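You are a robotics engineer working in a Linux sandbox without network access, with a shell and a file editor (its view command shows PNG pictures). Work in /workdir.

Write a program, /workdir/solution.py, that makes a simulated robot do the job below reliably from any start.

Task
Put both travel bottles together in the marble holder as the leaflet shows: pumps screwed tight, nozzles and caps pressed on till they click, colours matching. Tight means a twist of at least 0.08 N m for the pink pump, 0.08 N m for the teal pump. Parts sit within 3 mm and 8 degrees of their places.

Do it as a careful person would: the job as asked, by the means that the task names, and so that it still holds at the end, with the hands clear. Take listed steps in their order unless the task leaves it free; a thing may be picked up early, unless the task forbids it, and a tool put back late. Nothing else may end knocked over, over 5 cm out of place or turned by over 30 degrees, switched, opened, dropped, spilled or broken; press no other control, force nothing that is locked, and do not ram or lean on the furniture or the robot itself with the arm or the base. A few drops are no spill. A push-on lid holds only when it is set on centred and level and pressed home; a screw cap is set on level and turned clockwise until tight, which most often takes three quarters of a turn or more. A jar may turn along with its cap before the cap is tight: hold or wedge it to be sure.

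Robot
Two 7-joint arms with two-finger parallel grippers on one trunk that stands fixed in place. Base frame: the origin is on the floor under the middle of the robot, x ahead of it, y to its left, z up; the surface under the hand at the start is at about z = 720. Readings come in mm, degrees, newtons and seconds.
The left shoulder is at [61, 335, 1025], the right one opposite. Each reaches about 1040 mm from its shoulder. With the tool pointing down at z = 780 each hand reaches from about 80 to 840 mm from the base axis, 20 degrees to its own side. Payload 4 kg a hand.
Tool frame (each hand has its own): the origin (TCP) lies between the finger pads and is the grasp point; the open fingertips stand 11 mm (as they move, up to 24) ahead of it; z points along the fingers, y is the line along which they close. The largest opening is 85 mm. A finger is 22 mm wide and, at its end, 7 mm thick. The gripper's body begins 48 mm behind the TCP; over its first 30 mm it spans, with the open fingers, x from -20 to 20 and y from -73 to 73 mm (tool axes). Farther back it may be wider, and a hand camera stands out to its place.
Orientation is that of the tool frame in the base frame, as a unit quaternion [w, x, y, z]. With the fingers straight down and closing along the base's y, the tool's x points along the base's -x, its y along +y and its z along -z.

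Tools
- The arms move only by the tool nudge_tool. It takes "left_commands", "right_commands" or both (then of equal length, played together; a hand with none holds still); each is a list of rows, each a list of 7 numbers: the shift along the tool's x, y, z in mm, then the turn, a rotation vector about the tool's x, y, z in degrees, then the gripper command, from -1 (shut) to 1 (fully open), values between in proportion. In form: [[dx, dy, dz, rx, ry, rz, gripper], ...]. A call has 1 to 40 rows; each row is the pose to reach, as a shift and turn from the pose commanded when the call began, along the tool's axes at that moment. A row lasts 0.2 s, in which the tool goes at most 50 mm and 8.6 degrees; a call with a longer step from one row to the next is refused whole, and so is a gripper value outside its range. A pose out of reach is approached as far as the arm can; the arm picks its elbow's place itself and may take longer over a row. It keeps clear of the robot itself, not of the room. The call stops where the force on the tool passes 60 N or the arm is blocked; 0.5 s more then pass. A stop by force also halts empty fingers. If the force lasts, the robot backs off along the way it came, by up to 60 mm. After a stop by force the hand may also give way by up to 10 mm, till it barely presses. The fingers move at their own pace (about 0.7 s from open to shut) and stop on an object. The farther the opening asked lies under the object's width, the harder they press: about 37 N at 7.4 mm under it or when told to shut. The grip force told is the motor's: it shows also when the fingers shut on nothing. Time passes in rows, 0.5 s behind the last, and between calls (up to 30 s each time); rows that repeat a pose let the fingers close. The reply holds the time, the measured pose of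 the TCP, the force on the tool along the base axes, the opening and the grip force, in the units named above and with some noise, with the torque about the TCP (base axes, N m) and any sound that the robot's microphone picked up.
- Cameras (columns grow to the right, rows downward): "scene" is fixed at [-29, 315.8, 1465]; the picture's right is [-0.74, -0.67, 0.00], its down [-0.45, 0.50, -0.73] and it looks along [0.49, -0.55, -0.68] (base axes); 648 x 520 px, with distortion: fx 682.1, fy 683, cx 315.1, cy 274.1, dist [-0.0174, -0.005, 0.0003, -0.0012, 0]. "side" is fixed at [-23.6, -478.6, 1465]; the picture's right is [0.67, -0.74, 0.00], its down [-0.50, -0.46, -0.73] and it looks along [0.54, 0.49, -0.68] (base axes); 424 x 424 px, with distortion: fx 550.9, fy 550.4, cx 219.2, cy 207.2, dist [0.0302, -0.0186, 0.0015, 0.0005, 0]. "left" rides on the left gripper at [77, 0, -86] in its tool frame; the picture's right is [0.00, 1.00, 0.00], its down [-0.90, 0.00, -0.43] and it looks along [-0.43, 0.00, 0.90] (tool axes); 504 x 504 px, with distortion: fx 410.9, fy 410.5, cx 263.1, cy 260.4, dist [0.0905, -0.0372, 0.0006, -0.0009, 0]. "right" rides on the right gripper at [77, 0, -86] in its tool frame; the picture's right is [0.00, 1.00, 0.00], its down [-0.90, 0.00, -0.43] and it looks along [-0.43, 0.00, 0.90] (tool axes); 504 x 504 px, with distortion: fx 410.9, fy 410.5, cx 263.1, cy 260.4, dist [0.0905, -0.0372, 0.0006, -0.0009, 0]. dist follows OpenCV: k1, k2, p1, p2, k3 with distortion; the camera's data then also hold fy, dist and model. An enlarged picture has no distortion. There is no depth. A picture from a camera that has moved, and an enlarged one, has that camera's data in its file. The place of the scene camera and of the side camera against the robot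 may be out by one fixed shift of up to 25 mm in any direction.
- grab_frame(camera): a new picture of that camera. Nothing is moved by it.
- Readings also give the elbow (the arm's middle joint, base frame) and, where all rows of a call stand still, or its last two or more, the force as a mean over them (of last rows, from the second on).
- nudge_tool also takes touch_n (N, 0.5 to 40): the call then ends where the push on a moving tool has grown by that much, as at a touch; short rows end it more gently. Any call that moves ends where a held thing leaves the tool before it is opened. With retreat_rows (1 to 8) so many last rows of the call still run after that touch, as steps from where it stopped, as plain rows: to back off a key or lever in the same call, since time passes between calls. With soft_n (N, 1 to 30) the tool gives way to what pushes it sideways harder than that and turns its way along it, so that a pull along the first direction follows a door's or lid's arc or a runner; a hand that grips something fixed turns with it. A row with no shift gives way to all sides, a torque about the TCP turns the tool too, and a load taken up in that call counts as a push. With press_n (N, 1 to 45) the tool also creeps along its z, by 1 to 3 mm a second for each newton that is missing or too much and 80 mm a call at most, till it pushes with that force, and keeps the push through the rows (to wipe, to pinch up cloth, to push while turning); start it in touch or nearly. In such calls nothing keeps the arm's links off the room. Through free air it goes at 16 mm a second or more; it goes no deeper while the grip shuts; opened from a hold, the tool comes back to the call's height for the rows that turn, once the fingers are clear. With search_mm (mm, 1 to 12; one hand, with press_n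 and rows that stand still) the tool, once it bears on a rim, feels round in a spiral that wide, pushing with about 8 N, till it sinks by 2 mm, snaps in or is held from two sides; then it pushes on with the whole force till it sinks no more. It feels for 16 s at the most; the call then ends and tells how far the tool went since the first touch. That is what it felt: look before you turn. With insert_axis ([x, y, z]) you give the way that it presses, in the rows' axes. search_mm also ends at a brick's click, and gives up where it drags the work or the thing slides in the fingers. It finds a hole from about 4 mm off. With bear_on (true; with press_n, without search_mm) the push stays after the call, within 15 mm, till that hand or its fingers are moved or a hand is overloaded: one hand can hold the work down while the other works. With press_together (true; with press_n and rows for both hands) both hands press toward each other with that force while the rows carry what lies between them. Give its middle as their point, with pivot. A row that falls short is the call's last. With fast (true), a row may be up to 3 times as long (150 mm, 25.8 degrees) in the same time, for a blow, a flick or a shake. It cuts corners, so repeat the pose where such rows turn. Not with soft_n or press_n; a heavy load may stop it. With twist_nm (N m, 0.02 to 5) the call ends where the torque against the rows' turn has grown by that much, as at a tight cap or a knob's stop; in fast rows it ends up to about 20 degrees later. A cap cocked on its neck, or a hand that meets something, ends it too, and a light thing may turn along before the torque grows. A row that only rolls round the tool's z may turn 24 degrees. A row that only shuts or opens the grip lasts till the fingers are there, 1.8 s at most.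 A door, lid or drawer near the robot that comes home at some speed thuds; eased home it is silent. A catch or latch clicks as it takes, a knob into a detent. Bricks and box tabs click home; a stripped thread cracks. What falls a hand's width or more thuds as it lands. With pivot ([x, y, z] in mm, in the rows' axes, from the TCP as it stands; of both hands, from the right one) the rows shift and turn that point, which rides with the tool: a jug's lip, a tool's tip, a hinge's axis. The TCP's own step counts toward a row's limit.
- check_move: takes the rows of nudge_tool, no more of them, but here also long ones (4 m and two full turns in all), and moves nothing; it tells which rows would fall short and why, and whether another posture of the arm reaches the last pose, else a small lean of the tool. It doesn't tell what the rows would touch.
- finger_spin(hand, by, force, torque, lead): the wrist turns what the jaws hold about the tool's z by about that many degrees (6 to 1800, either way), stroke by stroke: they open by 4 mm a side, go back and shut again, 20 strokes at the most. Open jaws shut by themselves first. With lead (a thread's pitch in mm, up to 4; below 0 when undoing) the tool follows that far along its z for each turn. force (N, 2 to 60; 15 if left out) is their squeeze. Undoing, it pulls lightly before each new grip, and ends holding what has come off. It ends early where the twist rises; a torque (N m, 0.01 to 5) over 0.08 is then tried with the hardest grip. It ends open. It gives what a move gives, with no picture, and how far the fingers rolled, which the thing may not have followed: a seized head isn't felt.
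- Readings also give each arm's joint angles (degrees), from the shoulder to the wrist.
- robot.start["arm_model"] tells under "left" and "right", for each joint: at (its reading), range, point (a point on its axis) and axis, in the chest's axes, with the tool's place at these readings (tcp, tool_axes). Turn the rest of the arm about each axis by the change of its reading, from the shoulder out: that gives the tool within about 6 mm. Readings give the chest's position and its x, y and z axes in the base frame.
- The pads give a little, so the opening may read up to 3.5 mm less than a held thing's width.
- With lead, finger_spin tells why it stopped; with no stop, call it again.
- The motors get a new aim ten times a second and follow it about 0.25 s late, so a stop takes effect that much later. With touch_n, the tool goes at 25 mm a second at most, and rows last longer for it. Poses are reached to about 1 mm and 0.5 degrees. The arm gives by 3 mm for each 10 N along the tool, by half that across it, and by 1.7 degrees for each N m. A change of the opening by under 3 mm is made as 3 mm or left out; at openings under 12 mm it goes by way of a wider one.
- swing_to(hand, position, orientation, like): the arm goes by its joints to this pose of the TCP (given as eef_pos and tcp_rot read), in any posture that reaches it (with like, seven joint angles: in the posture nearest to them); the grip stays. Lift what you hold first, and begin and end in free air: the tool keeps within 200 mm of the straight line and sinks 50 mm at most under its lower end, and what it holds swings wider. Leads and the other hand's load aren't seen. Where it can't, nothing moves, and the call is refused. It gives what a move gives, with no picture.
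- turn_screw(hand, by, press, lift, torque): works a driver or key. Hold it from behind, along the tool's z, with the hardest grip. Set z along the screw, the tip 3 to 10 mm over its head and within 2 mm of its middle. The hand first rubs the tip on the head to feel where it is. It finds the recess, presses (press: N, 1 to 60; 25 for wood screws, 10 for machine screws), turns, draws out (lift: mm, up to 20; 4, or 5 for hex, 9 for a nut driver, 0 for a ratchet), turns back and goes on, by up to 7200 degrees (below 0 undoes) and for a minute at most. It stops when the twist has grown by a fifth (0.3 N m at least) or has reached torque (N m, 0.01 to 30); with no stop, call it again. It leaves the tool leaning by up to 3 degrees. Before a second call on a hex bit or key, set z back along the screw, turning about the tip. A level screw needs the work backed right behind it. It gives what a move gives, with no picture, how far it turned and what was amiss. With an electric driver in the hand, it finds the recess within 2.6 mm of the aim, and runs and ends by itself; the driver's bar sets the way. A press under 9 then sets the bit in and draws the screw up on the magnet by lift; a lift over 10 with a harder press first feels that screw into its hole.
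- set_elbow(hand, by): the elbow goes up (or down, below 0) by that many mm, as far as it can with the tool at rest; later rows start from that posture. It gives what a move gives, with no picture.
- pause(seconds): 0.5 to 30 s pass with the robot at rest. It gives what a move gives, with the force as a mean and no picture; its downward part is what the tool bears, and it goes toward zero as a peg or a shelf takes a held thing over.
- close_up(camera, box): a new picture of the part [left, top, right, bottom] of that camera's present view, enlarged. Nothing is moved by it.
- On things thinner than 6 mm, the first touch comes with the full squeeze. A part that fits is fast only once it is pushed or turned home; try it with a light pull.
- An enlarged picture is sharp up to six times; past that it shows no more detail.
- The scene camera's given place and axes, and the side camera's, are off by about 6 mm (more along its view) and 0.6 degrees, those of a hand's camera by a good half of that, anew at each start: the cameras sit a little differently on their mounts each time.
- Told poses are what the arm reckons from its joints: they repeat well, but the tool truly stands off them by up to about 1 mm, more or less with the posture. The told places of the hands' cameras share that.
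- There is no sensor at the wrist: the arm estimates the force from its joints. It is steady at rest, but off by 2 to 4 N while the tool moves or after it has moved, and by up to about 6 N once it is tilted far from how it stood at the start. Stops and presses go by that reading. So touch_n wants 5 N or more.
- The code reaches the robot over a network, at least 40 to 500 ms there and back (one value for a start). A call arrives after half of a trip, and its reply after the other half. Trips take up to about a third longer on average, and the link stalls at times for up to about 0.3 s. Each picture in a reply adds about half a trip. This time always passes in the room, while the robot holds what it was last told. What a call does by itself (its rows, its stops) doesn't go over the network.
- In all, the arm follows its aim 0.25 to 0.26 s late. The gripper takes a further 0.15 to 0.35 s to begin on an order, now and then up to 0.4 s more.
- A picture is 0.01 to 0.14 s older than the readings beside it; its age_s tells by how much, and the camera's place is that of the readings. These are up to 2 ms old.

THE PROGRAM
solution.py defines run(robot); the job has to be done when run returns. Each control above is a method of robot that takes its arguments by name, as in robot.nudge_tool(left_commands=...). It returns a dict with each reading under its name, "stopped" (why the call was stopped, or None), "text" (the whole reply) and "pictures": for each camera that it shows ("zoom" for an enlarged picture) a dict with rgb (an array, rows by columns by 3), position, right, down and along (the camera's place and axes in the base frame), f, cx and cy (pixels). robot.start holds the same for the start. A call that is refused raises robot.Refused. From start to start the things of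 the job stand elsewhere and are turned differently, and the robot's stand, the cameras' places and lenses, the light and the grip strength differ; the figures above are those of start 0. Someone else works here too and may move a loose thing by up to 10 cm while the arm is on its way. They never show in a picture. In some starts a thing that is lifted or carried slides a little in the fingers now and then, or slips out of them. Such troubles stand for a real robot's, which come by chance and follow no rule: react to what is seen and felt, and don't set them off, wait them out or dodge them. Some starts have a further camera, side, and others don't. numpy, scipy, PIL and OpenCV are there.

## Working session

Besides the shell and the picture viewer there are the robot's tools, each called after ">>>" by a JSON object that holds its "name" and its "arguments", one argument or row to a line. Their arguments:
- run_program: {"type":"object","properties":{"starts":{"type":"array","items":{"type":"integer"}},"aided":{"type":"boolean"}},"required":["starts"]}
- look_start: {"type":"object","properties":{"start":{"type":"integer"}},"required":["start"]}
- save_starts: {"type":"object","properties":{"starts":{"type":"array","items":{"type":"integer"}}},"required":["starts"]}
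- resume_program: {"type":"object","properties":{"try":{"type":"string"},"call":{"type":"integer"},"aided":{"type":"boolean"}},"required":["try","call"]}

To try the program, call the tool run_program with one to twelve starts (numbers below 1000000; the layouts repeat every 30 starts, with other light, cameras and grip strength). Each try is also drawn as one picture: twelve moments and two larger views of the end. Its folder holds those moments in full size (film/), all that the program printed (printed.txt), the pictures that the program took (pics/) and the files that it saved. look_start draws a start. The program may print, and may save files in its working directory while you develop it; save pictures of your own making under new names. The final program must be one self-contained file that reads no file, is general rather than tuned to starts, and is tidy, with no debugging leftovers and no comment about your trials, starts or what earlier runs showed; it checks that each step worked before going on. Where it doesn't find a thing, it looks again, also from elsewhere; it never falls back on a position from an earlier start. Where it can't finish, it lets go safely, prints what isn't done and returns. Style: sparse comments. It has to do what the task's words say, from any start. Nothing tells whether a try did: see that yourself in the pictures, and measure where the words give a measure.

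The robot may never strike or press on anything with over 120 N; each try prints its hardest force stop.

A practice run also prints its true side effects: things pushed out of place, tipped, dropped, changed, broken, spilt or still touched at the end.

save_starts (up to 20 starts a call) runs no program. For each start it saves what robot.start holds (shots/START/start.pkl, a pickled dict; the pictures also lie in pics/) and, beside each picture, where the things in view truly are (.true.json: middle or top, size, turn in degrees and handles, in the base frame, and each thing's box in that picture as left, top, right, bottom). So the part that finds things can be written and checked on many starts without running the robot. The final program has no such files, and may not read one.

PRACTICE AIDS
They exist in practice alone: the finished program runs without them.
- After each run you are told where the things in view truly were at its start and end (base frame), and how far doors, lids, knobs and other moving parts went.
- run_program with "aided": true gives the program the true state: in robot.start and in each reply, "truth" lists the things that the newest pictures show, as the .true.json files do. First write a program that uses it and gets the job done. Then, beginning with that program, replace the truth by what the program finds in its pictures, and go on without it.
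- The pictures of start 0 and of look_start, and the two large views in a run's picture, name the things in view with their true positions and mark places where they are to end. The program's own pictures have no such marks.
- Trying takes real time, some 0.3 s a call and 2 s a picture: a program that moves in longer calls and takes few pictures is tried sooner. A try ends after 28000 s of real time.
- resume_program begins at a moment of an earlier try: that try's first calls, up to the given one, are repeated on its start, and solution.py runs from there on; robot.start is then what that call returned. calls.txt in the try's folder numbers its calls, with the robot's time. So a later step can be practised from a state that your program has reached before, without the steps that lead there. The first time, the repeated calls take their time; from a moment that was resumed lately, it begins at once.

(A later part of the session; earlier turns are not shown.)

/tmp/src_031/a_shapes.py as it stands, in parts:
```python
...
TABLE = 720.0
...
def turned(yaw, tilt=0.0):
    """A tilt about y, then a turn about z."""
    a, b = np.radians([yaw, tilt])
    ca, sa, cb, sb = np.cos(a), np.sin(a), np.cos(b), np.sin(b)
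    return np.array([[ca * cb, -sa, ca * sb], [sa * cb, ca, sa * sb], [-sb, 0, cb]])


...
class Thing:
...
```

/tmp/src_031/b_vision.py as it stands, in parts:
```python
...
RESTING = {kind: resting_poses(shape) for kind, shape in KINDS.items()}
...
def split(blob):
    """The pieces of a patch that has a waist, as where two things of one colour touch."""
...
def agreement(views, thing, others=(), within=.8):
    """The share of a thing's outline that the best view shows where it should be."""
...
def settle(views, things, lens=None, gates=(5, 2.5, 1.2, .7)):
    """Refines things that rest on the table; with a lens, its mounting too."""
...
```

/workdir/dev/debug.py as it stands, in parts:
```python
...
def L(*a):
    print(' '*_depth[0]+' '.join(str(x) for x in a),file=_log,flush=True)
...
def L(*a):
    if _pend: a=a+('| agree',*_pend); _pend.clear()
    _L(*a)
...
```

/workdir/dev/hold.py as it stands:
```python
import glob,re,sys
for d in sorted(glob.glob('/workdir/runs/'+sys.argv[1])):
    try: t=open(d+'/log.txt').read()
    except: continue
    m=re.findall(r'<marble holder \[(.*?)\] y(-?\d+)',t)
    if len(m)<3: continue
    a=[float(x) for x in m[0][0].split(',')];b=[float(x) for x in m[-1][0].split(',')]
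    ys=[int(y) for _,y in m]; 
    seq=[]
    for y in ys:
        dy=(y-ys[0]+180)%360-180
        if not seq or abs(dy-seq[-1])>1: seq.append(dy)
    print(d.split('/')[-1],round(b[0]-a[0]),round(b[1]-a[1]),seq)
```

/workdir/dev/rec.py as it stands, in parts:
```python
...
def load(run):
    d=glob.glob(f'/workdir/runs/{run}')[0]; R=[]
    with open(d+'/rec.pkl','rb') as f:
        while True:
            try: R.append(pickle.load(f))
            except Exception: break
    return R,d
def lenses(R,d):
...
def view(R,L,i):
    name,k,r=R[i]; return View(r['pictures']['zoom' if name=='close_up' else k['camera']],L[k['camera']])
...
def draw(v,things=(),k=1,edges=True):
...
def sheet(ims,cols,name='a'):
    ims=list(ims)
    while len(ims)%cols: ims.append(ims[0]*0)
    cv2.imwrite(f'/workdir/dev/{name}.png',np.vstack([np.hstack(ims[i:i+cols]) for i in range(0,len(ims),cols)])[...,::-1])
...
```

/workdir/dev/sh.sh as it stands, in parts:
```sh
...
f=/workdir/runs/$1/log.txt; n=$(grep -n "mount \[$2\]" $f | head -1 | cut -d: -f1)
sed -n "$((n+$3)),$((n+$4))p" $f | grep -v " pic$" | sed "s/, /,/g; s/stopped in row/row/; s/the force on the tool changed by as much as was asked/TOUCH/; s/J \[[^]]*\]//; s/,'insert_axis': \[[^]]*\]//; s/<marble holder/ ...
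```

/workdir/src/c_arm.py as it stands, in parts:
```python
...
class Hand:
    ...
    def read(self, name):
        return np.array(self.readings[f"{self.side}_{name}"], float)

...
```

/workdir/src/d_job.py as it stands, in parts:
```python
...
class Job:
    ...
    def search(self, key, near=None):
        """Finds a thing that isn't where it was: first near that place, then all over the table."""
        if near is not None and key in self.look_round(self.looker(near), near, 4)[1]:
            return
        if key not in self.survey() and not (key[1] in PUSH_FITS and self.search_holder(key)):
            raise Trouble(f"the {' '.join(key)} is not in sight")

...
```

```bash
cd /workdir; python dev/sum.py '032*' | cut -c1-700; python dev/hold.py '032*'; grep -v " pic$" runs/032_start59/log.txt | sed 's/, /,/g' | awk '/^mount/{c++} c>=1' | head -50 | cut -c1-260
```

```text
032_start39  | pbot:Pg.84wi | tbot:Pg.58wi | ppum:Pg.92wis720 s166! t0.23t0.40i | tpum:Pg1.00wis720 s150! t0.50i | pnoz:Pg1.00w snap33i | tnoz:Pg.77w snap22i | pcap:Pg1.00w snap33i | tcap:Pg.98w snap22i end 646s
032_start59  | pbot:P[the pink bottle slipped out of the fingers]? | pbot:PRPdR[there is no way to take the pink bottle] | pbot:R[there is no way to take the pink bottle] | pbot:R[there is no way to take the pink bottle] | pbot:R[there is no way to take the pink bottle] | pbot:R[there is no way to take the pink bottle] | pbot:R[there is no way to take the pink bottle] | tbot:Pg.93wi | tpum:Pg.95wis720 s136! t0.47i | tnoz:P?Pg.57w snap33i | tcap:Pg.77w snap22i end 425s
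032_start60  | pbot:Pg1.00wi | tbot:Pg.94wi | ppum:Pg.92wis720 s159! t0.26t0.18i | tpum:Pg.97wis720 s154! t0.43i | pnoz:Pg1.00w snap33i | tnoz:Pg1.00w snap22i | pcap:Pg1.00w snap22i | tcap:Pg.77w snap22i end 672s
032_start63  | pbot:Pg1.00wi | tbot:Pg.74wi | ppum:Pg.98wis720 s157! t0.09t0.57i | tpum:PdPg.90wis720 s144! t0.31t0.56i | pnoz:Pg.77w snap22i | tnoz:P?Pg1.00w snap33i | pcap:Pg.98w snap22i | tcap:Pg1.00w snap22i end 690s
032_start64  | pbot:Pg1.00wi | tbot:Pg.62wi | ppum:RPPg.97wis720 s164! t0.49i | tpum:Pg.92wis720 s170! t0.43i | pnoz:Pg.53w snap33i | tnoz:Pg1.00ww snap33i | pcap:Pg.92w snap33i | tcap:Pg.98w snap33i end 763s
032_start67  | pbot:Pg.90wi | tbot:Pg.77wi | ppum:Pg.77wis720 s155! t0.13t0.48i | tpum:PdPg.97wis720 s166! t0.46i | pnoz:Pg.63hg.97wiA snap22i | tnoz:PdPdPg.94wwwwwwwihih?SURVEY[the teal nozzle was not in its place] | tnoz:RPdR[there is no way to take the teal nozzle] | tnoz:R[there is no way to take the teal nozzle] | tnoz:R[there is no way to take the teal nozzle] | tnoz:R[there is no way to take the teal nozzle] | tnoz:R[there is no way to take the teal nozzle] | tnoz:R[there is no way to take the teal nozzle] | pcap:Pg.78w snap22i end 908s
032_start72  | pbot:Pg.99wi | tbot:Pg.84wi | ppum:PdPg.97wis720 s163! t0.40i | tpum:P<thud>[the teal pump slipped out of the fingers]? | tpum:Pg.95wis720 s161! t0.44i | pnoz:Pg.81w snap33i | tnoz:Pg.61hg.97wiA snap33i | pcap:Pg.79w snap22i | tcap:Pg.81w snap22i end 747s
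032_start73  | pbot:Pg1.00wi | tbot:Pg.87wi | ppum:P?PdPg.95wis720 s152! t0.53i | tpum:PdPg.95wis720 s167! t0.21t0.48i | pnoz:Pg.71w snap33i | tnoz:Pg.45.45w snap33i | pcap:Pg.87w snap33i | tcap:Pg1.00w snap22i end 740s
032_start74  | pbot:Pg1.00wi | tbot:Pg.79wi | ppum:PdPg.84wis720 s161! t0.50ihi | tpum:Pg.92wihis720 s148! t0.34t0.39i | pnoz:Pg1.00w snap22i | tnoz:Pg1.00w snap33i | pcap:Pg1.00w snap22i | tcap:Pg1.00w snap33i end 701s
032_start75  | pbot:Pg.78wi | tbot:Pg.63wi | ppum:PdPg.92wis720 s166! t0.31t0.42i | tpum:RPPdPg.93wih[the holder is not in sight] | tpum:is720 s167! t0.38i | pnoz:Pg.80wiA snap33i | tnoz:Pg.73wiA snap33i | pcap:Pg.87w snap22i | tcap:P?Pg.92w snap33i end 851s
032_start76  | pbot:Pg.90wi | tbot:Pg.73wi | ppum:Pg1.00wis720 s151! t0.42i | tpum:PdPg.88wis720 s144! t0.19t0.27i | pnoz:Pg.55wiA snap22i | tnoz:P?Pg.65w snap22i | pcap:Pg.95w snap22i | tcap:Pg.61w snap22i end 714s
032_start77  | pbot:Pg.92wi | tbot:Pg.74wi | ppum:Pg1.00wis720 s154! t0.44i | tpum:Pg.87wis720 s166! t0.35t0.52i | pnoz:Pg1.00w snap22i | tnoz:P?Pg.87w snap22i | pcap:Pg.61w snap22i | tcap:Pg.97w snap22i end 679s
032_start39 -5 0 [0, -2]
032_start59 3 -3 [0]
032_start60 2 4 [0, -2]
032_start63 2 2 [0, -5]
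032_start64 -1 0 [0]
032_start67 -4 4 [0, -3]
032_start72 -1 -4 [0, -2, 0, -2, 0]
032_start73 3 0 [0, -5]
032_start74 -1 2 [0]
032_start75 2 -4 [0, -2]
032_start76 -4 2 [0, -4, -2]
032_start77 11 -3 [0, -2, -4, -15]
mount [pink,bottle]
 . #78  l  131.2 [364.3,241.2,1022.6] F [-0.7,-1.8,-0.2] Mz 0.01 w 85.2 J [-7,4,-25,107,2,69,43] 
 . #79  l  135.6 [300.4,480.3,1079.3] F [-0.3,-1.5,0.1] Mz -0.07 w 85.2 J [-32,-4,1,104,0,80,1] 
 pick <pink bottle [626.6,-238.3,749.0] y78 l0.0> G(106,right,P([626.6,-238.3,782.3],168,0),48) 
  . #80  r  139.6 [622.7,-236.6,864.5] F [0.4,-1.5,0.6] Mz -0.03 w 85.2 J [3,45,-12,74,10,62,-29] 
  recheck right <pink bottle [626.6,-238.3,749.0] y78 l0.0> False
   -> True <pink bottle [626.1,-238.5,749.0] y78 l0.0> | agree pbot:.80 tpum:.90 pnoz:.00 pcap:.00 wres:1.00
  . #82  r  140.7 [626.8,-238.6,866.5] F [0.8,0.4,1.4] Mz -0.02 w 85.2 J [2,46,-12,73,10,62,-28] 
  . #83  r  142.3 [626.6,-238.8,866.0] F [0.6,0.7,2.1] Mz 0.0 w 48.5 J [3,46,-12,73,10,62,-28] 
  . #84  r {'touch_n': 8} 146.0 [626.3,-238.8,817.4] F [1.1,-1.4,3.0] Mz -0.03 w 48.5 J [2,49,-13,76,12,56,-30] 
  recheck right <pink bottle [626.1,-238.5,749.0] y78 l0.0> True
   -> True <pink bottle [626.4,-238.4,749.0] y78 l0.0> | agree pbot:.81
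  . #86  r  147.1 [626.9,-238.7,815.1] F [0.8,-2.4,2.9] Mz -0.06 w 48.5 J [2,50,-13,76,12,56,-30] 
  . #87  r {'touch_n': 8} 149.9 [626.0,-238.5,782.2] F [1.1,0.3,2.6] Mz 0.02 w 48.5 J [2,52,-12,77,12,52,-30] 
  . #88  r  151.2 [626.0,-238.5,782.6] F [1.2,0.3,3.1] Mz 0.02 w 33.2 J [2,52,-12,77,12,52,-30] 
  -> True Grip([0.3,0.0,33.6],0.0)
 set_on right
  . #89  r  153.0 [626.1,-238.3,873.8] F [0.7,-0.7,-0.2] Mz -0.04 w 29.5 J [2,45,-13,72,10,64,-28] {'stopped': 'stopped in row 7 (right hand): the held thing left the tool; the commanded pose is now the measured one'}
  !! the pink bottle slipped out of the fingers
recover
 search [pink,bottle] [626.3,-238.4,720.0]
  . #90  r  154.8 [626.4,-238.4,874.2] F [1.2,-0.5,0.1] Mz -0.03 w 85.2 J [2,45,-13,72,10,64,-28] 
  . #91  r  159.3 [619.2,-258.1,975.7] F [0.6,-1.4,0.2] Mz -0.08 w 85.2 J [13,38,12,66,-8,77,-112] 
  . #93  r  163.4 [644.7,-249.3,975.6] F [0.1,0.5,1.1] Mz -0.11 w 85.2 J [5,42,-7,58,5,80,-41] 
  . #95  r  167.5 [639.6,-222.5,975.7] F [0.8,-0.8,1.0] Mz -0.01 w 85.2 J [0,44,-24,58,17,81,29] 
  . #97  r  171.6 [612.9,-222.4,975.1] F [1.4,0.3,0.9] Mz 0.02 w 85.2 J [-9,44,-43,65,29,81,100] 
  update [V,V,V,V] 4
   -> [[teal,pump],[pink,cap],[pink,bottle],[teal,nozzle],[wood,rest]] 
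mount [pink,bottle]
 pick <pink bottle [674.6,-227.7,737.0] y40 l90.0> G(-11,right,P([657.7,-241.8,753.8],40,0),48) 
  . #99  r  177.9 [642.7,-225.2,920.4] F [0.4,-0.2,1.6] Mz -0.08 w 85.2 J [5,45,-11,64,8,72,-20] 
  . #100  r  183.8 [673.2,-227.6,865.3] F [0.8,-1.0,0.8] Mz -0.04 w 85.2 J [18,52,20,60,-16,70,-140] 
  recheck right <pink bottle [674.6,-227.7,737.0] y40 l90.0> False
   -> True <pink bottle [675.6,-227.3,737.0] y49 l90.0> | agree pbot:.94 tpum:.89
  -> False None
 make_room <pink bottle [675.6,-227.3,737.0] y49 l90.0>
  pick <teal pump [626.4,-141.2,733.4] y102 l90.0> G(63,right,P([624.4,-132.0,748.0],102,35),41) 
   . #102  r  187.8 [609.2,-62.9,867.9] F [2.0,-0.5,2.6] Mz -0.24 w 85.2 J [48,64,22,45,12,88,-115] 
   recheck right <teal pump [626.4,-141.2,733.4] y102 l90.0> False
    -> True <teal pump [626.1,-141.8,733.4] y102 l90.0> | agree tpum:.74 pbot:.82 tnoz:.61
   . #104  r  189.3 [623.6,-132.6,867.5] F [0.9,0.0,2.2] Mz -0.04 w 85.2 J [44,59,23,56,14,79,-112] 
   . #105  r  191.1 [623.7,-132.4,867.5] F [0.8,-1.1,3.0] Mz -0.03 w 41.2 J [44,59,23,56,14,79,-112] 
   . #106  r {'touch_n': 8} 196.9 [623.6,-132.6,782.4] F [2.3,-0.5,5.0] Mz -0.2 w 40.8 J [44,66,23,59,13,71,-116] 
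   recheck right <teal pump [626.1,-141.8,733.4] y102 l90.0> True
    -> True <teal pump [626.1,-141.5,733.4] y102 l90.0> | agree tpum:1.00
   . #108  r  198.0 [624.0,-132.5,781.5] F [1.9,-0.5,4.9] Mz -0.19 w 40.8 J [44,66,23,59,13,71,-116] 
   . #109  r {'touch_n': 8} 200.7 [624.3,-132.7,748.3] F [2.0,-0.2,3.5] Mz -0.23 w 41.2 J [44,69,23,58,12,68,-117] 
   . #110  r  202.1 [624.3,-132.7,747.9] F [1.8,-0.3,3.4] Mz -0.21 w 26.8 J [44,69,23,58,12,68,-117] 
   -> True Grip([-1.0,0.0,17.0],55.0)
  put_down right
```

```bash
cd /workdir; grep -v " pic$" runs/032_start67/log.txt | sed 's/, /,/g; s/stopped in row/row/; s/the force on the tool changed by as much as was asked/TOUCH/' | awk '/^mount \[teal,nozzle/{c++} c>=1' | head -150 | cut -c1-240
```

```text
mount [teal,nozzle]
 pick <teal nozzle [586.7,-161.6,727.9] y150 l90.0> G(50,right,P([587.1,-161.8,748.8],330,20),30) 
  . #280  r  694.7 [623.6,-183.1,868.1] F [-0.2,1.8,-0.1] Mz 0.08 w 85.2 J [-3,62,-34,46,14,91,130] 
  recheck right <teal nozzle [586.7,-161.6,727.9] y150 l90.0> False
   -> True <teal nozzle [593.9,-164.6,727.9] y149 l90.0> | agree tnoz:.62
  . #282  r  696.4 [594.6,-164.6,867.4] F [-0.3,0.4,-0.6] Mz 0.0 w 85.2 J [-3,59,-34,56,13,84,126] 
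  . #283  r  698.0 [594.7,-164.6,867.4] F [-0.2,0.3,-0.2] Mz 0.01 w 29.6 J [-3,59,-34,56,13,85,126] 
  . #284  r {'touch_n': 8} 703.9 [594.9,-165.0,783.7] F [-0.3,0.2,-0.2] Mz 0.11 w 29.6 J [-3,65,-33,60,15,75,127] 
  recheck right <teal nozzle [593.9,-164.6,727.9] y149 l90.0> True
   -> True <teal nozzle [593.9,-164.7,727.9] y145 l90.0> | agree tnoz:.70
  . #286  r  705.4 [594.3,-165.3,782.1] F [-1.0,0.2,-0.4] Mz 0.05 w 29.6 J [-4,64,-32,62,14,73,124] 
  . #287  r {'touch_n': 8} 708.3 [593.5,-165.2,749.0] F [-0.6,-0.2,-0.5] Mz 0.05 w 29.6 J [-4,66,-32,62,15,70,124] 
  . #288  r  709.9 [594.1,-164.7,749.1] F [-0.7,0.6,-0.7] Mz -0.04 w 16.0 J [-4,67,-32,62,15,70,124] 
  -> True Grip([-7.1,0.0,20.0],-110.0)
 put_down right
  . #289  r  713.3 [594.4,-164.4,867.7] F [-0.8,0.9,-0.5] Mz 0.0 w 16.0 J [-4,58,-34,57,12,83,124] 
  . #290  r  716.6 [440.5,4.9,867.1] F [1.5,-0.3,-0.9] Mz 0.02 w 16.0 J [11,49,-38,79,10,66,106] 
  . #291  r  718.6 [440.0,4.7,783.6] F [0.3,2.0,-0.7] Mz 0.24 w 16.0 J [12,56,-35,83,13,56,106] 
  . #292  r {'touch_n': 6} 721.7 [440.3,5.0,748.9] F [-0.4,0.1,2.5] Mz 0.16 w 16.0 J [13,60,-34,83,14,53,107] 
  . #293  r  723.2 [440.2,4.8,748.0] F [-0.4,1.2,0.0] Mz 0.15 w 26.0 J [12,60,-34,83,14,53,107] 
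  . #294  r  724.9 [440.4,5.0,773.0] F [-0.7,1.4,-1.8] Mz -0.23 w 26.0 J [12,58,-35,83,13,55,107] 
  . #295  r  726.7 [439.9,4.6,867.7] F [-0.5,1.0,-1.5] Mz -0.06 w 26.0 J [11,49,-37,79,9,66,107] 
 pick <teal nozzle [440.1,5.0,727.9] y150 l90.0> G(55,right,P([432.6,9.3,747.2],150,45),30) 
  . #296  r  731.2 [391.1,32.7,867.3] F [0.3,0.7,-0.5] Mz -0.02 w 26.0 J [46,35,-3,93,2,52,10] 
  . #297  r  737.5 [343.4,60.6,866.1] F [2.0,-1.6,-0.4] Mz 0.03 w 26.0 J [94,47,24,93,31,60,-125] 
  recheck right <teal nozzle [440.1,5.0,727.9] y150 l90.0> False
   -> True <teal nozzle [439.3,5.8,727.9] y144 l90.0> | agree tnoz:.84
  . #299  r  739.4 [432.2,10.8,866.4] F [0.6,-0.6,-1.2] Mz 0.01 w 26.0 J [83,47,26,94,32,55,-121] 
  . #300  r  740.5 [432.1,10.9,866.5] F [0.7,-0.6,-1.1] Mz 0.0 w 30.0 J [83,47,26,94,32,55,-121] 
  . #301  r {'touch_n': 8} 746.3 [432.4,11.2,781.9] F [1.5,-0.8,-1.4] Mz -0.03 w 30.0 J [83,57,26,95,31,46,-127] 
  recheck right <teal nozzle [439.3,5.8,727.9] y144 l90.0> True
   -> True <teal nozzle [439.8,5.1,727.9] y147 l90.0> | agree tnoz:.56
  . #303  r  748.0 [432.4,10.1,779.7] F [1.1,-1.4,-1.2] Mz 0.04 w 30.0 J [84,56,27,97,33,43,-127] 
  . #304  r {'touch_n': 8} 750.9 [432.4,9.6,746.8] F [-0.2,-1.4,-0.5] Mz 0.21 w 30.0 J [84,61,27,96,33,40,-129] 
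  . #305  r  752.4 [432.4,9.7,747.1] F [0.1,-1.1,-0.3] Mz 0.18 w 16.0 J [84,61,27,96,33,40,-129] 
  -> True Grip([-7.4,0.0,19.7],45.0)
 put_down right
  . #306  r  755.9 [432.9,9.8,866.1] F [1.0,0.0,-1.3] Mz -0.23 w 16.0 J [84,46,27,97,34,52,-120] 
  . #307  r  760.9 [427.3,12.5,864.5] F [-0.1,-0.7,0.1] Mz 0.0 w 15.6 J [20,43,-39,89,30,58,-8] 
  . #308  r  765.7 [423.1,14.1,862.8] F [0.6,-1.1,-1.5] Mz -0.06 w 15.6 J [47,50,-37,97,72,81,33] 
  . #309  r  767.8 [423.3,14.8,781.4] F [0.2,-0.7,-1.4] Mz 0.05 w 15.6 J [49,59,-32,98,77,77,25] 
  . #310  r {'touch_n': 6} 770.8 [423.5,14.6,745.3] F [0.2,0.2,-0.4] Mz 0.1 w 15.6 J [50,63,-32,97,80,76,22] 
  . #311  r  772.3 [423.2,14.3,745.3] F [0.0,-0.1,-0.7] Mz 0.02 w 26.0 J [49,63,-32,97,80,76,22] 
  . #312  r  773.9 [423.4,14.3,770.5] F [0.2,-1.0,-0.7] Mz -0.14 w 26.0 J [49,60,-32,97,78,76,24] 
  . #313  r  775.8 [423.2,14.9,866.6] F [1.1,-1.6,-1.5] Mz -0.14 w 26.0 J [46,50,-37,97,71,82,34] 
 pick <teal nozzle [440.2,5.0,727.5] y-30 l0.0> G(120,right,P([440.2,5.0,747.3],-30,0),30) 
  . #314  r  778.8 [436.6,7.9,865.6] F [-0.6,0.7,0.6] Mz -0.01 w 26.0 J [11,52,-59,88,46,68,72] 
  . #315 set_elbow r {'by': 150} 781.2 [436.6,7.8,865.4] F [-0.8,-0.8,-1.1] Mz 0.04 w 26.0 J [34,38,-13,89,10,54,100] {'right hand out of reach,approached as far as the arm can': 'row 1'}
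  recheck right <teal nozzle [440.2,5.0,727.5] y-30 l0.0> False
   -> True <teal nozzle [440.6,5.8,727.5] y-29 l0.0> | agree tnoz:.81
  . #317  r  782.7 [440.9,6.1,865.7] F [-0.1,-0.9,-0.6] Mz -0.08 w 26.0 J [33,38,-14,88,10,55,101] 
  . #318  r  783.8 [440.9,6.0,865.7] F [-0.2,-1.1,-0.5] Mz -0.08 w 30.0 J [33,38,-14,89,10,55,101] 
  . #319  r {'touch_n': 8} 789.6 [440.1,5.8,782.4] F [0.5,-0.1,-0.2] Mz -0.05 w 30.0 J [34,46,-12,93,13,43,99] 
  recheck right <teal nozzle [440.6,5.8,727.5] y-29 l0.0> True
   -> True <teal nozzle [440.9,5.0,727.5] y-27 l0.0> | agree tnoz:.84
  . #321  r  791.0 [440.9,4.9,780.4] F [-0.2,0.2,0.7] Mz -0.04 w 30.0 J [34,46,-12,93,13,43,99] 
  . #322  r {'touch_n': 8} 793.9 [441.1,4.9,747.5] F [0.3,-0.5,0.4] Mz 0.07 w 30.0 J [34,49,-11,93,14,39,98] 
  . #323  r  795.3 [441.2,4.8,747.5] F [-0.1,-0.7,0.3] Mz 0.08 w 16.0 J [34,49,-12,93,14,39,99] 
  -> True Grip([0.4,0.0,20.0],0.0)
 set_on right
  . #324  r  797.8 [440.8,5.0,866.7] F [-0.1,0.2,-0.3] Mz -0.2 w 16.0 J [33,38,-14,89,10,55,102] 
  . #325  r  800.1 [533.0,72.5,873.6] F [-0.1,-0.2,0.1] Mz -0.11 w 16.0 J [34,52,-14,59,12,71,107] 
  check_grip right V
   ->  Grip([0.4,0.0,19.1],0.0) | agree tnoz:.94
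  check_holder [V] teal
   -> True <marble holder [524.6,65.5,747.2] y139 l0.0>[<teal bottle [494.2,91.3,757.0] y47 l0.0>] | agree mhol:.88 pbot:.75 tbot:.52 mhol:.88 pbot:.75 tbot:.52 mhol:.44 pbot:.23 tbot:.52
  . #327  r  802.3 [495.1,91.3,865.0] F [0.4,-0.1,0.1] Mz -0.09 w 16.0 J [38,50,-14,64,12,67,102] 
  . #328  r  803.6 [494.3,91.0,850.0] F [0.2,-0.2,0.4] Mz 0.07 w 16.0 J [38,51,-14,65,12,65,102] 
  work_in right P([494.6,91.0,842.1],334,-0)
   . #329  r {'touch_n': 7} 805.5 [494.7,91.8,844.4] F [-0.4,0.4,0.3] Mz -0.01 w 16.0 J [37,51,-14,66,12,64,102] {'stopped': 'row 4 (right hand): TOUCH; the commanded pose now l'}
   . #330  r  806.6 [493.9,91.4,844.4] F [0.0,0.7,-0.2] Mz -0.08 w 16.0 J [37,51,-14,66,12,64,102] 
   . #331  r {'press_n': 17,'insert_axis': [-0.00045569964658592315,0.0,0.9999998961689106]} 808.2 [495.9,92.8,844.3] F [-2.4,-2.0,17.8] Mz -0.02 w 16.0 J [37,51,-14,66,12,63,102] 
   . #332  r {'press_n': 4,'insert_axis': [0.003561747739307817,0.0,0.9999936569564036]} 809.9 [495.0,91.6,844.3] F [-0.5,0.1,4.2] Mz -0.01 w 16.0 J [37,51,-14,66,12,64,102] 
   -> False 
  . #333  r  811.4 [494.3,90.9,846.1] F [0.1,0.4,-0.7] Mz -0.04 w 16.0 J [37,51,-14,66,12,64,102] 
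  . #334  r  812.4 [496.2,90.5,849.5] F [0.1,0.7,-0.5] Mz -0.07 w 16.0 J [37,51,-14,65,12,65,102] 
  work_in right P([496.1,90.3,842.1],334,-0)
   . #335  r {'touch_n': 7} 813.9 [496.6,91.0,844.3] F [-0.3,0.0,6.1] Mz -0.06 w 16.0 J [37,52,-14,65,12,65,102] 
   . #336  r {'press_n': 17,'insert_axis': [0.0004503151749961498,0.0,0.9999998986081164]} 815.5 [496.3,90.8,844.1] F [-1.1,-0.9,17.0] Mz -0.02 w 16.0 J [37,51,-14,66,12,64,102] 
   . #337  r {'press_n': 4,'insert_axis': [0.0010487377350434737,0.0,0.9999994500744304]} 817.3 [496.3,90.4,844.1] F [0.4,1.7,2.4] Mz 0.0 w 16.0 J [37,52,-14,65,12,65,102] 
   -> False 
  . #338  r  818.8 [496.2,90.0,847.3] F [0.3,1.0,0.0] Mz -0.16 w 16.0 J [37,52,-14,65,12,65,102] 
  . #339  r  819.9 [493.4,91.8,848.9] F [0.5,1.2,0.5] Mz 0.04 w 16.0 J [37,51,-15,66,12,64,102] 
  work_in right P([493.1,91.8,842.1],334,-0)
   . #340  r {'touch_n': 7} 821.4 [493.3,92.5,844.1] F [0.2,0.1,6.8] Mz 0.09 w 16.0 J [38,51,-14,66,13,64,102] 
   . #341  r {'press_n': 17,'insert_axis': [0.0024005932328808135,0.0,0.9999971185719138]} 823.1 [493.6,92.5,843.9] F [-1.4,-1.2,17.6] Mz 0.08 w 16.0 J [38,51,-14,66,13,64,102] 
   . #342  r {'press_n': 4,'insert_axis': [0.004947462084547899,0.0,0.9999877612345673]} 824.7 [493.5,92.6,844.1] F [0.6,-0.2,4.0] Mz 0.06 w 16.0 J [38,52,-14,65,13,65,102] 
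   -> False 
  . #343  r  826.2 [492.5,91.7,847.0] F [1.1,0.2,-0.1] Mz -0.04 w 16.0 J [37,51,-15,66,13,64,102] 
  . #344  r  827.3 [496.3,92.3,849.0] F [0.4,-0.3,-0.3] Mz -0.03 w 16.0 J [37,52,-15,64,13,66,102] 
  work_in right P([496.0,92.0,842.1],334,-0)
   . #345  r {'touch_n': 7} 828.8 [496.4,92.7,843.9] F [0.2,0.2,5.3] Mz 0.0 w 16.0 J [37,52,-14,66,13,64,101] 
   . #346  r {'press_n': 17,'insert_axis': [0.007326646160849908,0.0,0.9999731597678179]} 830.6 [496.6,92.8,843.8] F [-1.3,-1.2,17.4] Mz -0.01 w 16.0 J [37,51,-14,66,13,64,101] 
   . #347  r {'press_n': 4,'insert_axis': [0.008362933365620225,0.0,0.9999650300613128]} 832.3 [496.3,92.6,843.9] F [0.5,0.4,4.1] Mz -0.08 w 16.0 J [37,52,-14,66,13,64,101] 
   -> False 
  . #348  r  833.8 [496.6,92.0,846.0] F [-0.1,0.7,-0.1] Mz -0.18 w 16.0 J [37,52,-15,65,13,65,101] 
  . #349  r  834.9 [492.5,90.2,849.0] F [0.0,-0.1,0.4] Mz 0.01 w 16.0 J [37,51,-15,66,13,65,102] 
  work_in right P([493.2,90.1,842.1],334,-0)
   . #350  r {'touch_n': 7} 836.3 [493.7,89.9,844.0] F [-1.3,-0.5,6.6] Mz 0.03 w 16.0 J [37,51,-15,66,13,64,102] 
   . #351  r {'press_n': 17,'insert_axis': [0.007793820907887353,0.0,0.99996962771659]} 838.0 [493.7,90.3,843.9] F [-2.9,-2.8,17.5] Mz 0.0 w 16.0 J [37,51,-15,67,13,63,101] 
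   . #352  r {'press_n': 4,'insert_axis': [0.010786479138614267,0.0,0.9999418242416866]} 839.8 [493.6,89.8,844.0] F [-0.7,0.0,3.6] Mz -0.04 w 16.0 J [37,51,-15,66,13,64,102] 
   -> False 
  . #353  r  841.2 [493.2,89.5,846.9] F [-0.7,0.5,0.0] Mz -0.15 w 16.0 J [37,51,-15,66,13,64,102] 
  . #354  r  842.3 [494.5,93.3,849.6] F [0.0,0.8,-0.1] Mz -0.06 w 16.0 J [37,52,-15,65,13,66,102] 
  work_in right P([494.5,92.7,842.1],334,-0)
   . #355  r {'touch_n': 7} 843.7 [494.8,93.3,843.8] F [-0.3,0.6,5.3] Mz 0.01 w 16.0 J [37,51,-15,66,13,64,102] 
   . #356  r {'press_n': 17,'insert_axis': [0.0020885551787894535,0.0,0.9999978189662542]} 845.5 [495.1,93.5,843.7] F [-2.4,-1.0,16.3] Mz 0.01 w 16.0 J [37,51,-15,66,13,63,102] 
   . #357  r {'press_n': 4,'insert_axis': [0.0026808106978165923,0.0,0.999996406620545]} 847.1 [494.7,93.2,843.8] F [0.0,0.8,3.7] Mz 0.01 w 16.0 J [37,51,-15,66,13,64,102] 
   -> False 
  . #358  r  848.6 [494.1,92.7,845.7] F [0.5,0.7,-0.5] Mz -0.04 w 16.0 J [37,52,-15,64,13,66,102] 
  . #359  r  849.6 [494.8,89.8,849.1] F [0.0,0.5,-0.5] Mz -0.11 w 16.0 J [37,51,-15,66,13,65,102] 
  work_in right P([494.7,89.3,842.1],334,-0)
   . #360  r {'touch_n': 7} 851.1 [495.2,89.4,843.9] F [-0.8,-1.1,5.3] Mz 0.0 w 16.0 J [36,51,-16,66,13,64,102] 
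   . #361  r {'press_n': 17,'insert_axis': [-0.0018084744806562034,0.0,0.9999983647086893]} 852.8 [495.4,89.5,843.8] F [-2.2,-2.6,16.4] Mz -0.15 w 16.0 J [36,51,-16,67,13,63,102] 
   . #362  r {'press_n': 4,'insert_axis': [0.0007322202020512,0.0,0.999999731926752]} 854.5 [495.2,89.5,843.9] F [-0.7,-1.3,4.1] Mz -0.05 w 16.0 J [36,51,-16,66,13,64,102] 
   -> False 
  . #363  r  855.9 [495.0,89.3,846.3] F [-0.3,-0.1,-1.9] Mz -0.1 w 16.0 J [37,52,-16,65,13,65,102] 
  lift_off right
   . #364  r  857.6 [495.6,89.5,855.6] F [0.0,0.5,-1.3] Mz -0.15 w 16.0 J [36,51,-16,66,13,65,102] 
   . #366  r {'touch_n': 7} 859.5 [495.1,89.6,844.3] F [0.1,0.2,0.0] Mz -0.01 w 16.0 J [36,51,-16,66,13,64,102] 
   -> False  | agree tbot:.40 tbot:.30
 . #367  r {'press_n': 22,'insert_axis': [-0.0013563473339625097,0.0,0.9999990801605317]} 861.2 [495.8,90.1,843.6] F [-3.0,-3.4,21.2] Mz -0.08 w 16.0 J [36,51,-16,66,14,64,102] 
 . #368  r {'press_n': 33,'insert_axis': [0.004037069230547285,0.0,0.9999918510028108]} 862.9 [493.3,91.6,832.7] F [-3.9,-3.7,30.8] Mz -0.03 w 15.6 J [37,52,-16,68,14,61,101] 
 . #369  r {'press_n': 45,'insert_axis': [0.004645499072305357,0.0,0.9999892096109684]} 864.5 [494.0,91.9,832.7] F [-8.7,-5.2,45.1] Mz -0.05 w 15.6 J [36,52,-16,68,14,61,101] 
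 . #370  r {'press_n': 4,'insert_axis': [0.005266631471977391,0.0,0.9999861312002973]} 866.2 [494.6,91.4,833.5] F [-0.4,0.7,5.2] Mz 0.06 w 15.6 J [36,52,-16,66,14,63,101] 
 . #371  r  868.1 [494.3,91.5,833.7] F [1.4,0.3,-0.7] Mz 0.04 w 25.6 J [36,52,-16,66,14,63,101] 
 . #372  r  869.8 [494.8,89.8,854.7] F [0.2,0.2,-0.9] Mz -0.11 w 25.6 J [36,51,-16,65,14,66,102] 
 . #373  r  871.0 [495.2,91.4,858.5] F [0.7,0.4,-1.0] Mz -0.03 w 25.6 J [36,51,-16,65,14,66,102] 
 . #374  r  872.1 [494.4,90.6,865.7] F [0.6,1.7,-1.5] Mz -0.14 w 25.6 J [36,50,-17,64,14,67,102] 
 confirm right <teal nozzle [494.2,91.7,814.4] y-26 l0.2>
  inspect right <teal nozzle [494.2,91.7,814.4] y-26 l0.2>
   . #375  r  874.0 [494.1,91.1,865.5] F [0.8,1.3,-0.8] Mz -0.09 w 84.8 J [37,50,-16,64,14,68,101] 
   . #376  r  876.1 [439.4,66.7,865.7] F [1.1,0.3,-0.3] Mz -0.07 w 84.8 J [33,44,-24,78,19,61,120] 
   . #378  r  877.8 [439.5,116.7,865.6] F [0.4,0.0,-0.5] Mz -0.01 w 84.8 J [38,49,-23,69,19,66,117] 
   check_holder [V,V] teal
    -> True <marble holder [525.6,65.4,747.2] y139 l0.0>[<teal bottle [495.4,91.0,757.0] y49 l0.0>] | agree mhol:.98 pbot:.72 tbot:.74 mhol:.98 pbot:.72 tbot:.74 mhol:.36 pbot:.11 tbot:.73
   check_holder [V,V] teal | agree tnoz:.00 tnoz:.00
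    -> True <marble holder [525.5,65.5,747.2] y139 l0.0>[<teal bottle [495.5,91.1,757.0] y49 l0.0>] | agree mhol:1.00 pbot:.72 tbot:.74 mhol:1.00 pbot:.72 tbot:.74 mhol:.30 pbot:.11 tbot:.73
   ->  <teal nozzle [495.5,91.1,823.0] y-24 l0.0> | agree tnoz:.00 tnoz:.00
  find_holder right teal
   . #380  r  881.6 [513.4,69.9,975.7] F [-0.1,0.2,-1.0] Mz -0.11 w 84.8 J [33,46,-20,53,15,84,112] 
   . #382  r  885.9 [527.7,78.9,975.4] F [-0.6,-0.5,-0.1] Mz -0.01 w 84.8 J [40,47,-2,47,2,86,39] 
   . #384  r  890.2 [538.0,66.2,975.5] F [-0.5,0.4,-0.5] Mz -0.14 w 84.8 J [44,47,13,48,-10,86,-34] 
   . #386  r  894.6 [528.1,52.7,976.0] F [0.6,1.0,0.0] Mz -0.1 w 84.8 J [51,45,29,54,-20,84,-107] 
   update [V,V,V,V] 4
    -> [[marble,holder],[pink,cap]] 
   check_holder [V,V,V,V] teal
    -> True <marble holder [524.8,66.0,747.2] y138 l0.0>[<teal bottle [494.8,91.7,757.0] y49 l0.0>] | agree mhol:1.00 pbot:.76 tbot:.69 mhol:1.00 pbot:.76 tbot:.69 mhol:.42 pbot:.34 tbot:.70
  inspect right <teal nozzle [494.8,91.7,823.0] y-24 l0.0>
   . #388  r  898.2 [519.5,36.7,865.4] F [-0.7,0.1,0.7] Mz 0.05 w 84.8 J [54,49,32,70,-25,67,-112] 
```

```bash
cd /workdir; cat dev/rec.py | sed -n 20,60p; grep -n "pic$" runs/032_start67/log.txt | awk '{print $3}' | tr '\n' ' ' | cut -c1-900; python dev/rec.py 032_start67 281 285 298 302 316 320 326 365
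```

```text
    return L
def view(R,L,i):
    name,k,r=R[i]; return View(r['pictures']['zoom' if name=='close_up' else k['camera']],L[k['camera']])
def tool(R,i):
    side=R[i][1]['camera']
    while side+'_eef_pos' not in R[i][2]: i-=1
    r=R[i][2]; w,x,y,z=r[side+'_tcp_rot']; return Rotation.from_quat([x,y,z,w]).as_matrix(),np.array(r[side+'_eef_pos'])
def draw(v,things=(),k=1,edges=True):
    im=cv2.resize((255*(v.rgb/max(160,np.percentile(v.rgb,99.5))).clip(0,1)**.8).astype(np.uint8),None,fx=k,fy=k,interpolation=cv2.INTER_CUBIC)
    for t in things:
        for c,S in t.solids():
            H=cv2.convexHull(v.project(S).astype(np.float32)); cv2.polylines(im,[(((H+.5)*k-.5)*16).astype(np.int32)],True,(255,255,0),1,cv2.LINE_AA,4)
        if t.kind=='pump':
            for q in v.project(t.place(TUBE)): cv2.circle(im,tuple(((q+.5)*k).astype(int)),1,(255,0,0),-1)
    if edges:
        for c in COLOURS:
            for q in ((v.outline(c)+.5)*k).astype(int)[::2]:
                if 0<=q.min() and q.max()<len(im): im[q[1],q[0]]=(0,0,255)
    return im
def sheet(ims,cols,name='a'):
    ims=list(ims)
    while len(ims)%cols: ims.append(ims[0]*0)
    cv2.imwrite(f'/workdir/dev/{name}.png',np.vstack([np.hstack(ims[i:i+cols]) for i in range(0,len(ims),cols)])[...,::-1])
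if __name__=='__main__':
    R,d=load(sys.argv[1]); L=lenses(R,d); ims=[]
    for i in sys.argv[2:]:
        im=draw(view(R,L,int(i)),edges=False); cv2.putText(im,i,(5,20),0,.6,(255,255,0),2); ims.append(im if len(sys.argv)<7 else cv2.resize(im,(378,378),interpolation=cv2.INTER_AREA))
    sheet(ims,min(4,len(ims)))
#5 #7 #9 #11 #13 #15 #17 #19 #21 #25 #27 #29 #31 #33 #35 #37 #39 #41 #43 #45 #47 #49 #51 #53 #55 #58 #60 #64 #66 #68 #71 #73 #75 #77 #81 #87 #96 #98 #100 #104 #110 #119 #121 #124 #128 #134 #143 #145 #166 #168 #172 #176 #190 #194 #200 #209 #211 #226 #228 #230 #234 #240 #242 #244 #246 #248 #250 #266 #268 #277 #279 #281 #285 #298 #302 #316 #320 #326 #365 #377 #379 #381 #383 #385 #387 #389 #391 #393 #395 #397 #399 #403 #405 #407 #410 #412 #414 #416 #418 #420 #422 #424 #426 #428 #432 #434 #436 #438 #440 #442 #444 #446 #448 #450 #452 #454 #456 #460 #472 #476 #482 #494 #496 
```

View /workdir/dev/a.png

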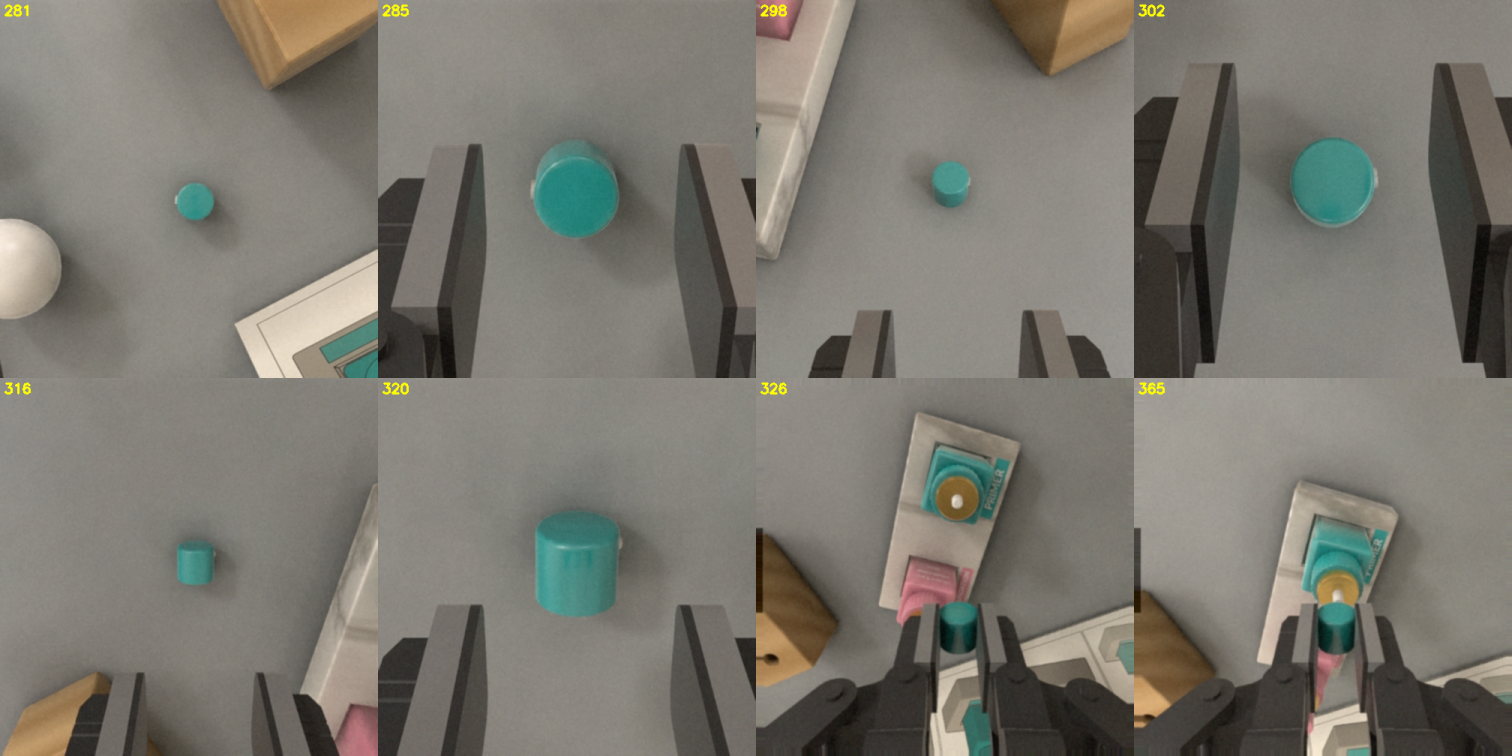

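```bash
cd /workdir; cat > /tmp/st.py <<'E'
import glob,re,collections
ly=0;n=0;A=collections.defaultdict(list)
for d in sorted(glob.glob('/workdir/runs/0[23]*')):
    try: L=open(d+'/log.txt').read().split('\n')
    except: continue
    first=next((l for l in L if l.startswith(' -> [[') ),'')
    m=re.findall(r'<(\w+ (?:nozzle|cap)) \[.*?\] y-?\d+ l([\d.]+)>',first)
    n+=len(m); bad=[a for a,l in m if float(l)>45]
    if bad: print(d.split('/')[-1],bad)
    for i,l in enumerate(L):
        m=re.match(r'\s*recheck \w+ <\w+ (nozzle|cap) .* l([\d.]+)> (\w+)',l)
        if m:
            a=re.search(r'agree \w+:([\d.]+)',L[i+2]+L[i+1])
            if a: A[m[1],float(m[2])>45,m[3]].append(float(a[1]))
print(n)
import numpy as np
for k,v in sorted(A.items()): print(k,len(v),np.round(np.sort(v)[:22],2),np.median(v))
E
python /tmp/st.py; grep -h -A4 "lift_off" runs/0[23]*/log.txt | grep -- "-> " | cut -c1-80 | sort | uniq -c
```

```text
192
('cap', False, 'False') 199 [0.9  0.91 0.92 0.93 0.94 0.95 0.95 0.96 0.96 0.97 0.97 0.97 0.97 0.97
 0.97 0.98 0.98 0.98 0.98 0.98 0.98 0.98] 1.0
('cap', False, 'True') 194 [0.81 0.94 0.95 0.95 0.96 0.96 0.97 0.97 0.98 0.98 0.98 0.98 0.99 0.99
 1.   1.   1.   1.   1.   1.   1.   1.  ] 1.0
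('cap', True, 'False') 5 [0.98 1.   1.   1.   1.  ] 1.0
('cap', True, 'True') 5 [0.73 0.97 1.   1.   1.  ] 1.0
('nozzle', False, 'False') 138 [0.   0.16 0.59 0.69 0.69 0.72 0.78 0.81 0.81 0.86 0.88 0.9  0.9  0.91
 0.91 0.91 0.91 0.93 0.93 0.93 0.93 0.93] 0.98
('nozzle', False, 'True') 126 [0.57 0.62 0.84 0.84 0.97 0.97 0.97 0.97 0.97 0.97 0.97 0.97 0.98 0.98
 0.98 0.98 0.98 0.98 0.98 0.98 0.98 0.98] 1.0
('nozzle', True, 'False') 7 [0.59 0.62 0.81 0.84 0.97 1.   1.  ] 0.84
('nozzle', True, 'True') 6 [0.56 0.62 0.7  1.   1.   1.  ] 0.85
      1    -> False  | agree pbot:.45 pbot:.33
      1    -> False  | agree pbot:.58 pbot:.51
      1    -> False  | agree tbot:.36 tbot:.19
      1    -> False  | agree tbot:.40 tbot:.30
      1    -> False  | agree tbot:.59 tbot:.41
      1    -> False  | agree tbot:.63 tbot:.57
      1    -> False  | agree tbot:.77 tbot:.73
      1    -> True  | agree pbot:.49 pbot:.61
      1    -> True  | agree tbot:.18 tbot:.52
      1    -> True  | agree tbot:.32 tbot:.51
      1   -> False  | agree pbot:.42 pbot:.36
      1   -> False  | agree pbot:.55 pbot:.39
      1   -> False  | agree tbot:.29 tbot:.17
      1   -> False  | agree tbot:.43 tbot:.29
      1   -> False  | agree tbot:.43 tbot:.36
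      1   -> False  | agree tbot:.61 tbot:.50
```

```bash
cd /workdir; cat > /tmp/t.py <<'E'
exec(open('/workdir/dev/rec.py').read().split("if __name__")[0])
import time
R,d=load('032_start67'); L=lenses(R,d)
for n,p in ((281,[593.9,-164.6]),(285,[593.9,-164.6]),(298,[439.3,5.8]),(302,[439.3,5.8]),(316,[440.6,5.8]),(320,[440.6,5.8])):
    v=view(R,L,n); out=[]; t0=time.time()
    for Rr,z,_ in RESTING['nozzle'][:1]+RESTING['nozzle'][1::2]:
        t=Thing('teal','nozzle',Rr,[*p,z]); settle([v],[t],gates=(8,4,2,1,.7))
        out.append(f'{t.yaw%180:.0f}:{agreement([v],t):.2f}/{agreement([v],t,within=.2):.2f}')
    print(n,out,round(time.time()-t0,1))
ims=[]
for n in (326,365):
    v=view(R,L,n); b=Thing('teal','bottle',turned(47),[494.2,91.3,757]); b.hidden_below=TABLE+25
    ims.append(draw(v,[b],2)[200:800,200:800])
sheet(ims,2)
E
python /tmp/t.py
```

```text
281 ['2:1.00/1.00', '175:0.61/0.36', '33:0.59/0.38', '62:0.62/0.39', '88:0.62/0.38', '123:0.62/0.38', '149:0.62/0.41'] 0.1
285 ['1:1.00/0.93', '169:0.71/0.33', '32:0.55/0.21', '57:0.56/0.26', '84:0.56/0.23', '138:0.67/0.35', '146:0.67/0.33'] 0.1
298 ['179:0.98/0.92', '158:0.81/0.50', '28:0.52/0.32', '56:0.66/0.36', '102:0.52/0.33', '143:0.86/0.53', '144:0.84/0.53'] 0.1
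302 ['178:1.00/0.81', '175:0.60/0.29', '34:0.61/0.26', '61:0.60/0.31', '83:0.60/0.27', '124:0.58/0.29', '151:0.56/0.29'] 0.1
316 ['0:0.83/0.52', '150:1.00/1.00', '60:0.79/0.56', '61:0.69/0.51', '61:0.69/0.48', '150:1.00/1.00', '150:1.00/1.00'] 0.1
320 ['180:0.87/0.44', '151:1.00/0.92', '57:0.64/0.41', '61:0.69/0.51', '61:0.64/0.44', '150:1.00/1.00', '150:1.00/1.00'] 0.1
```

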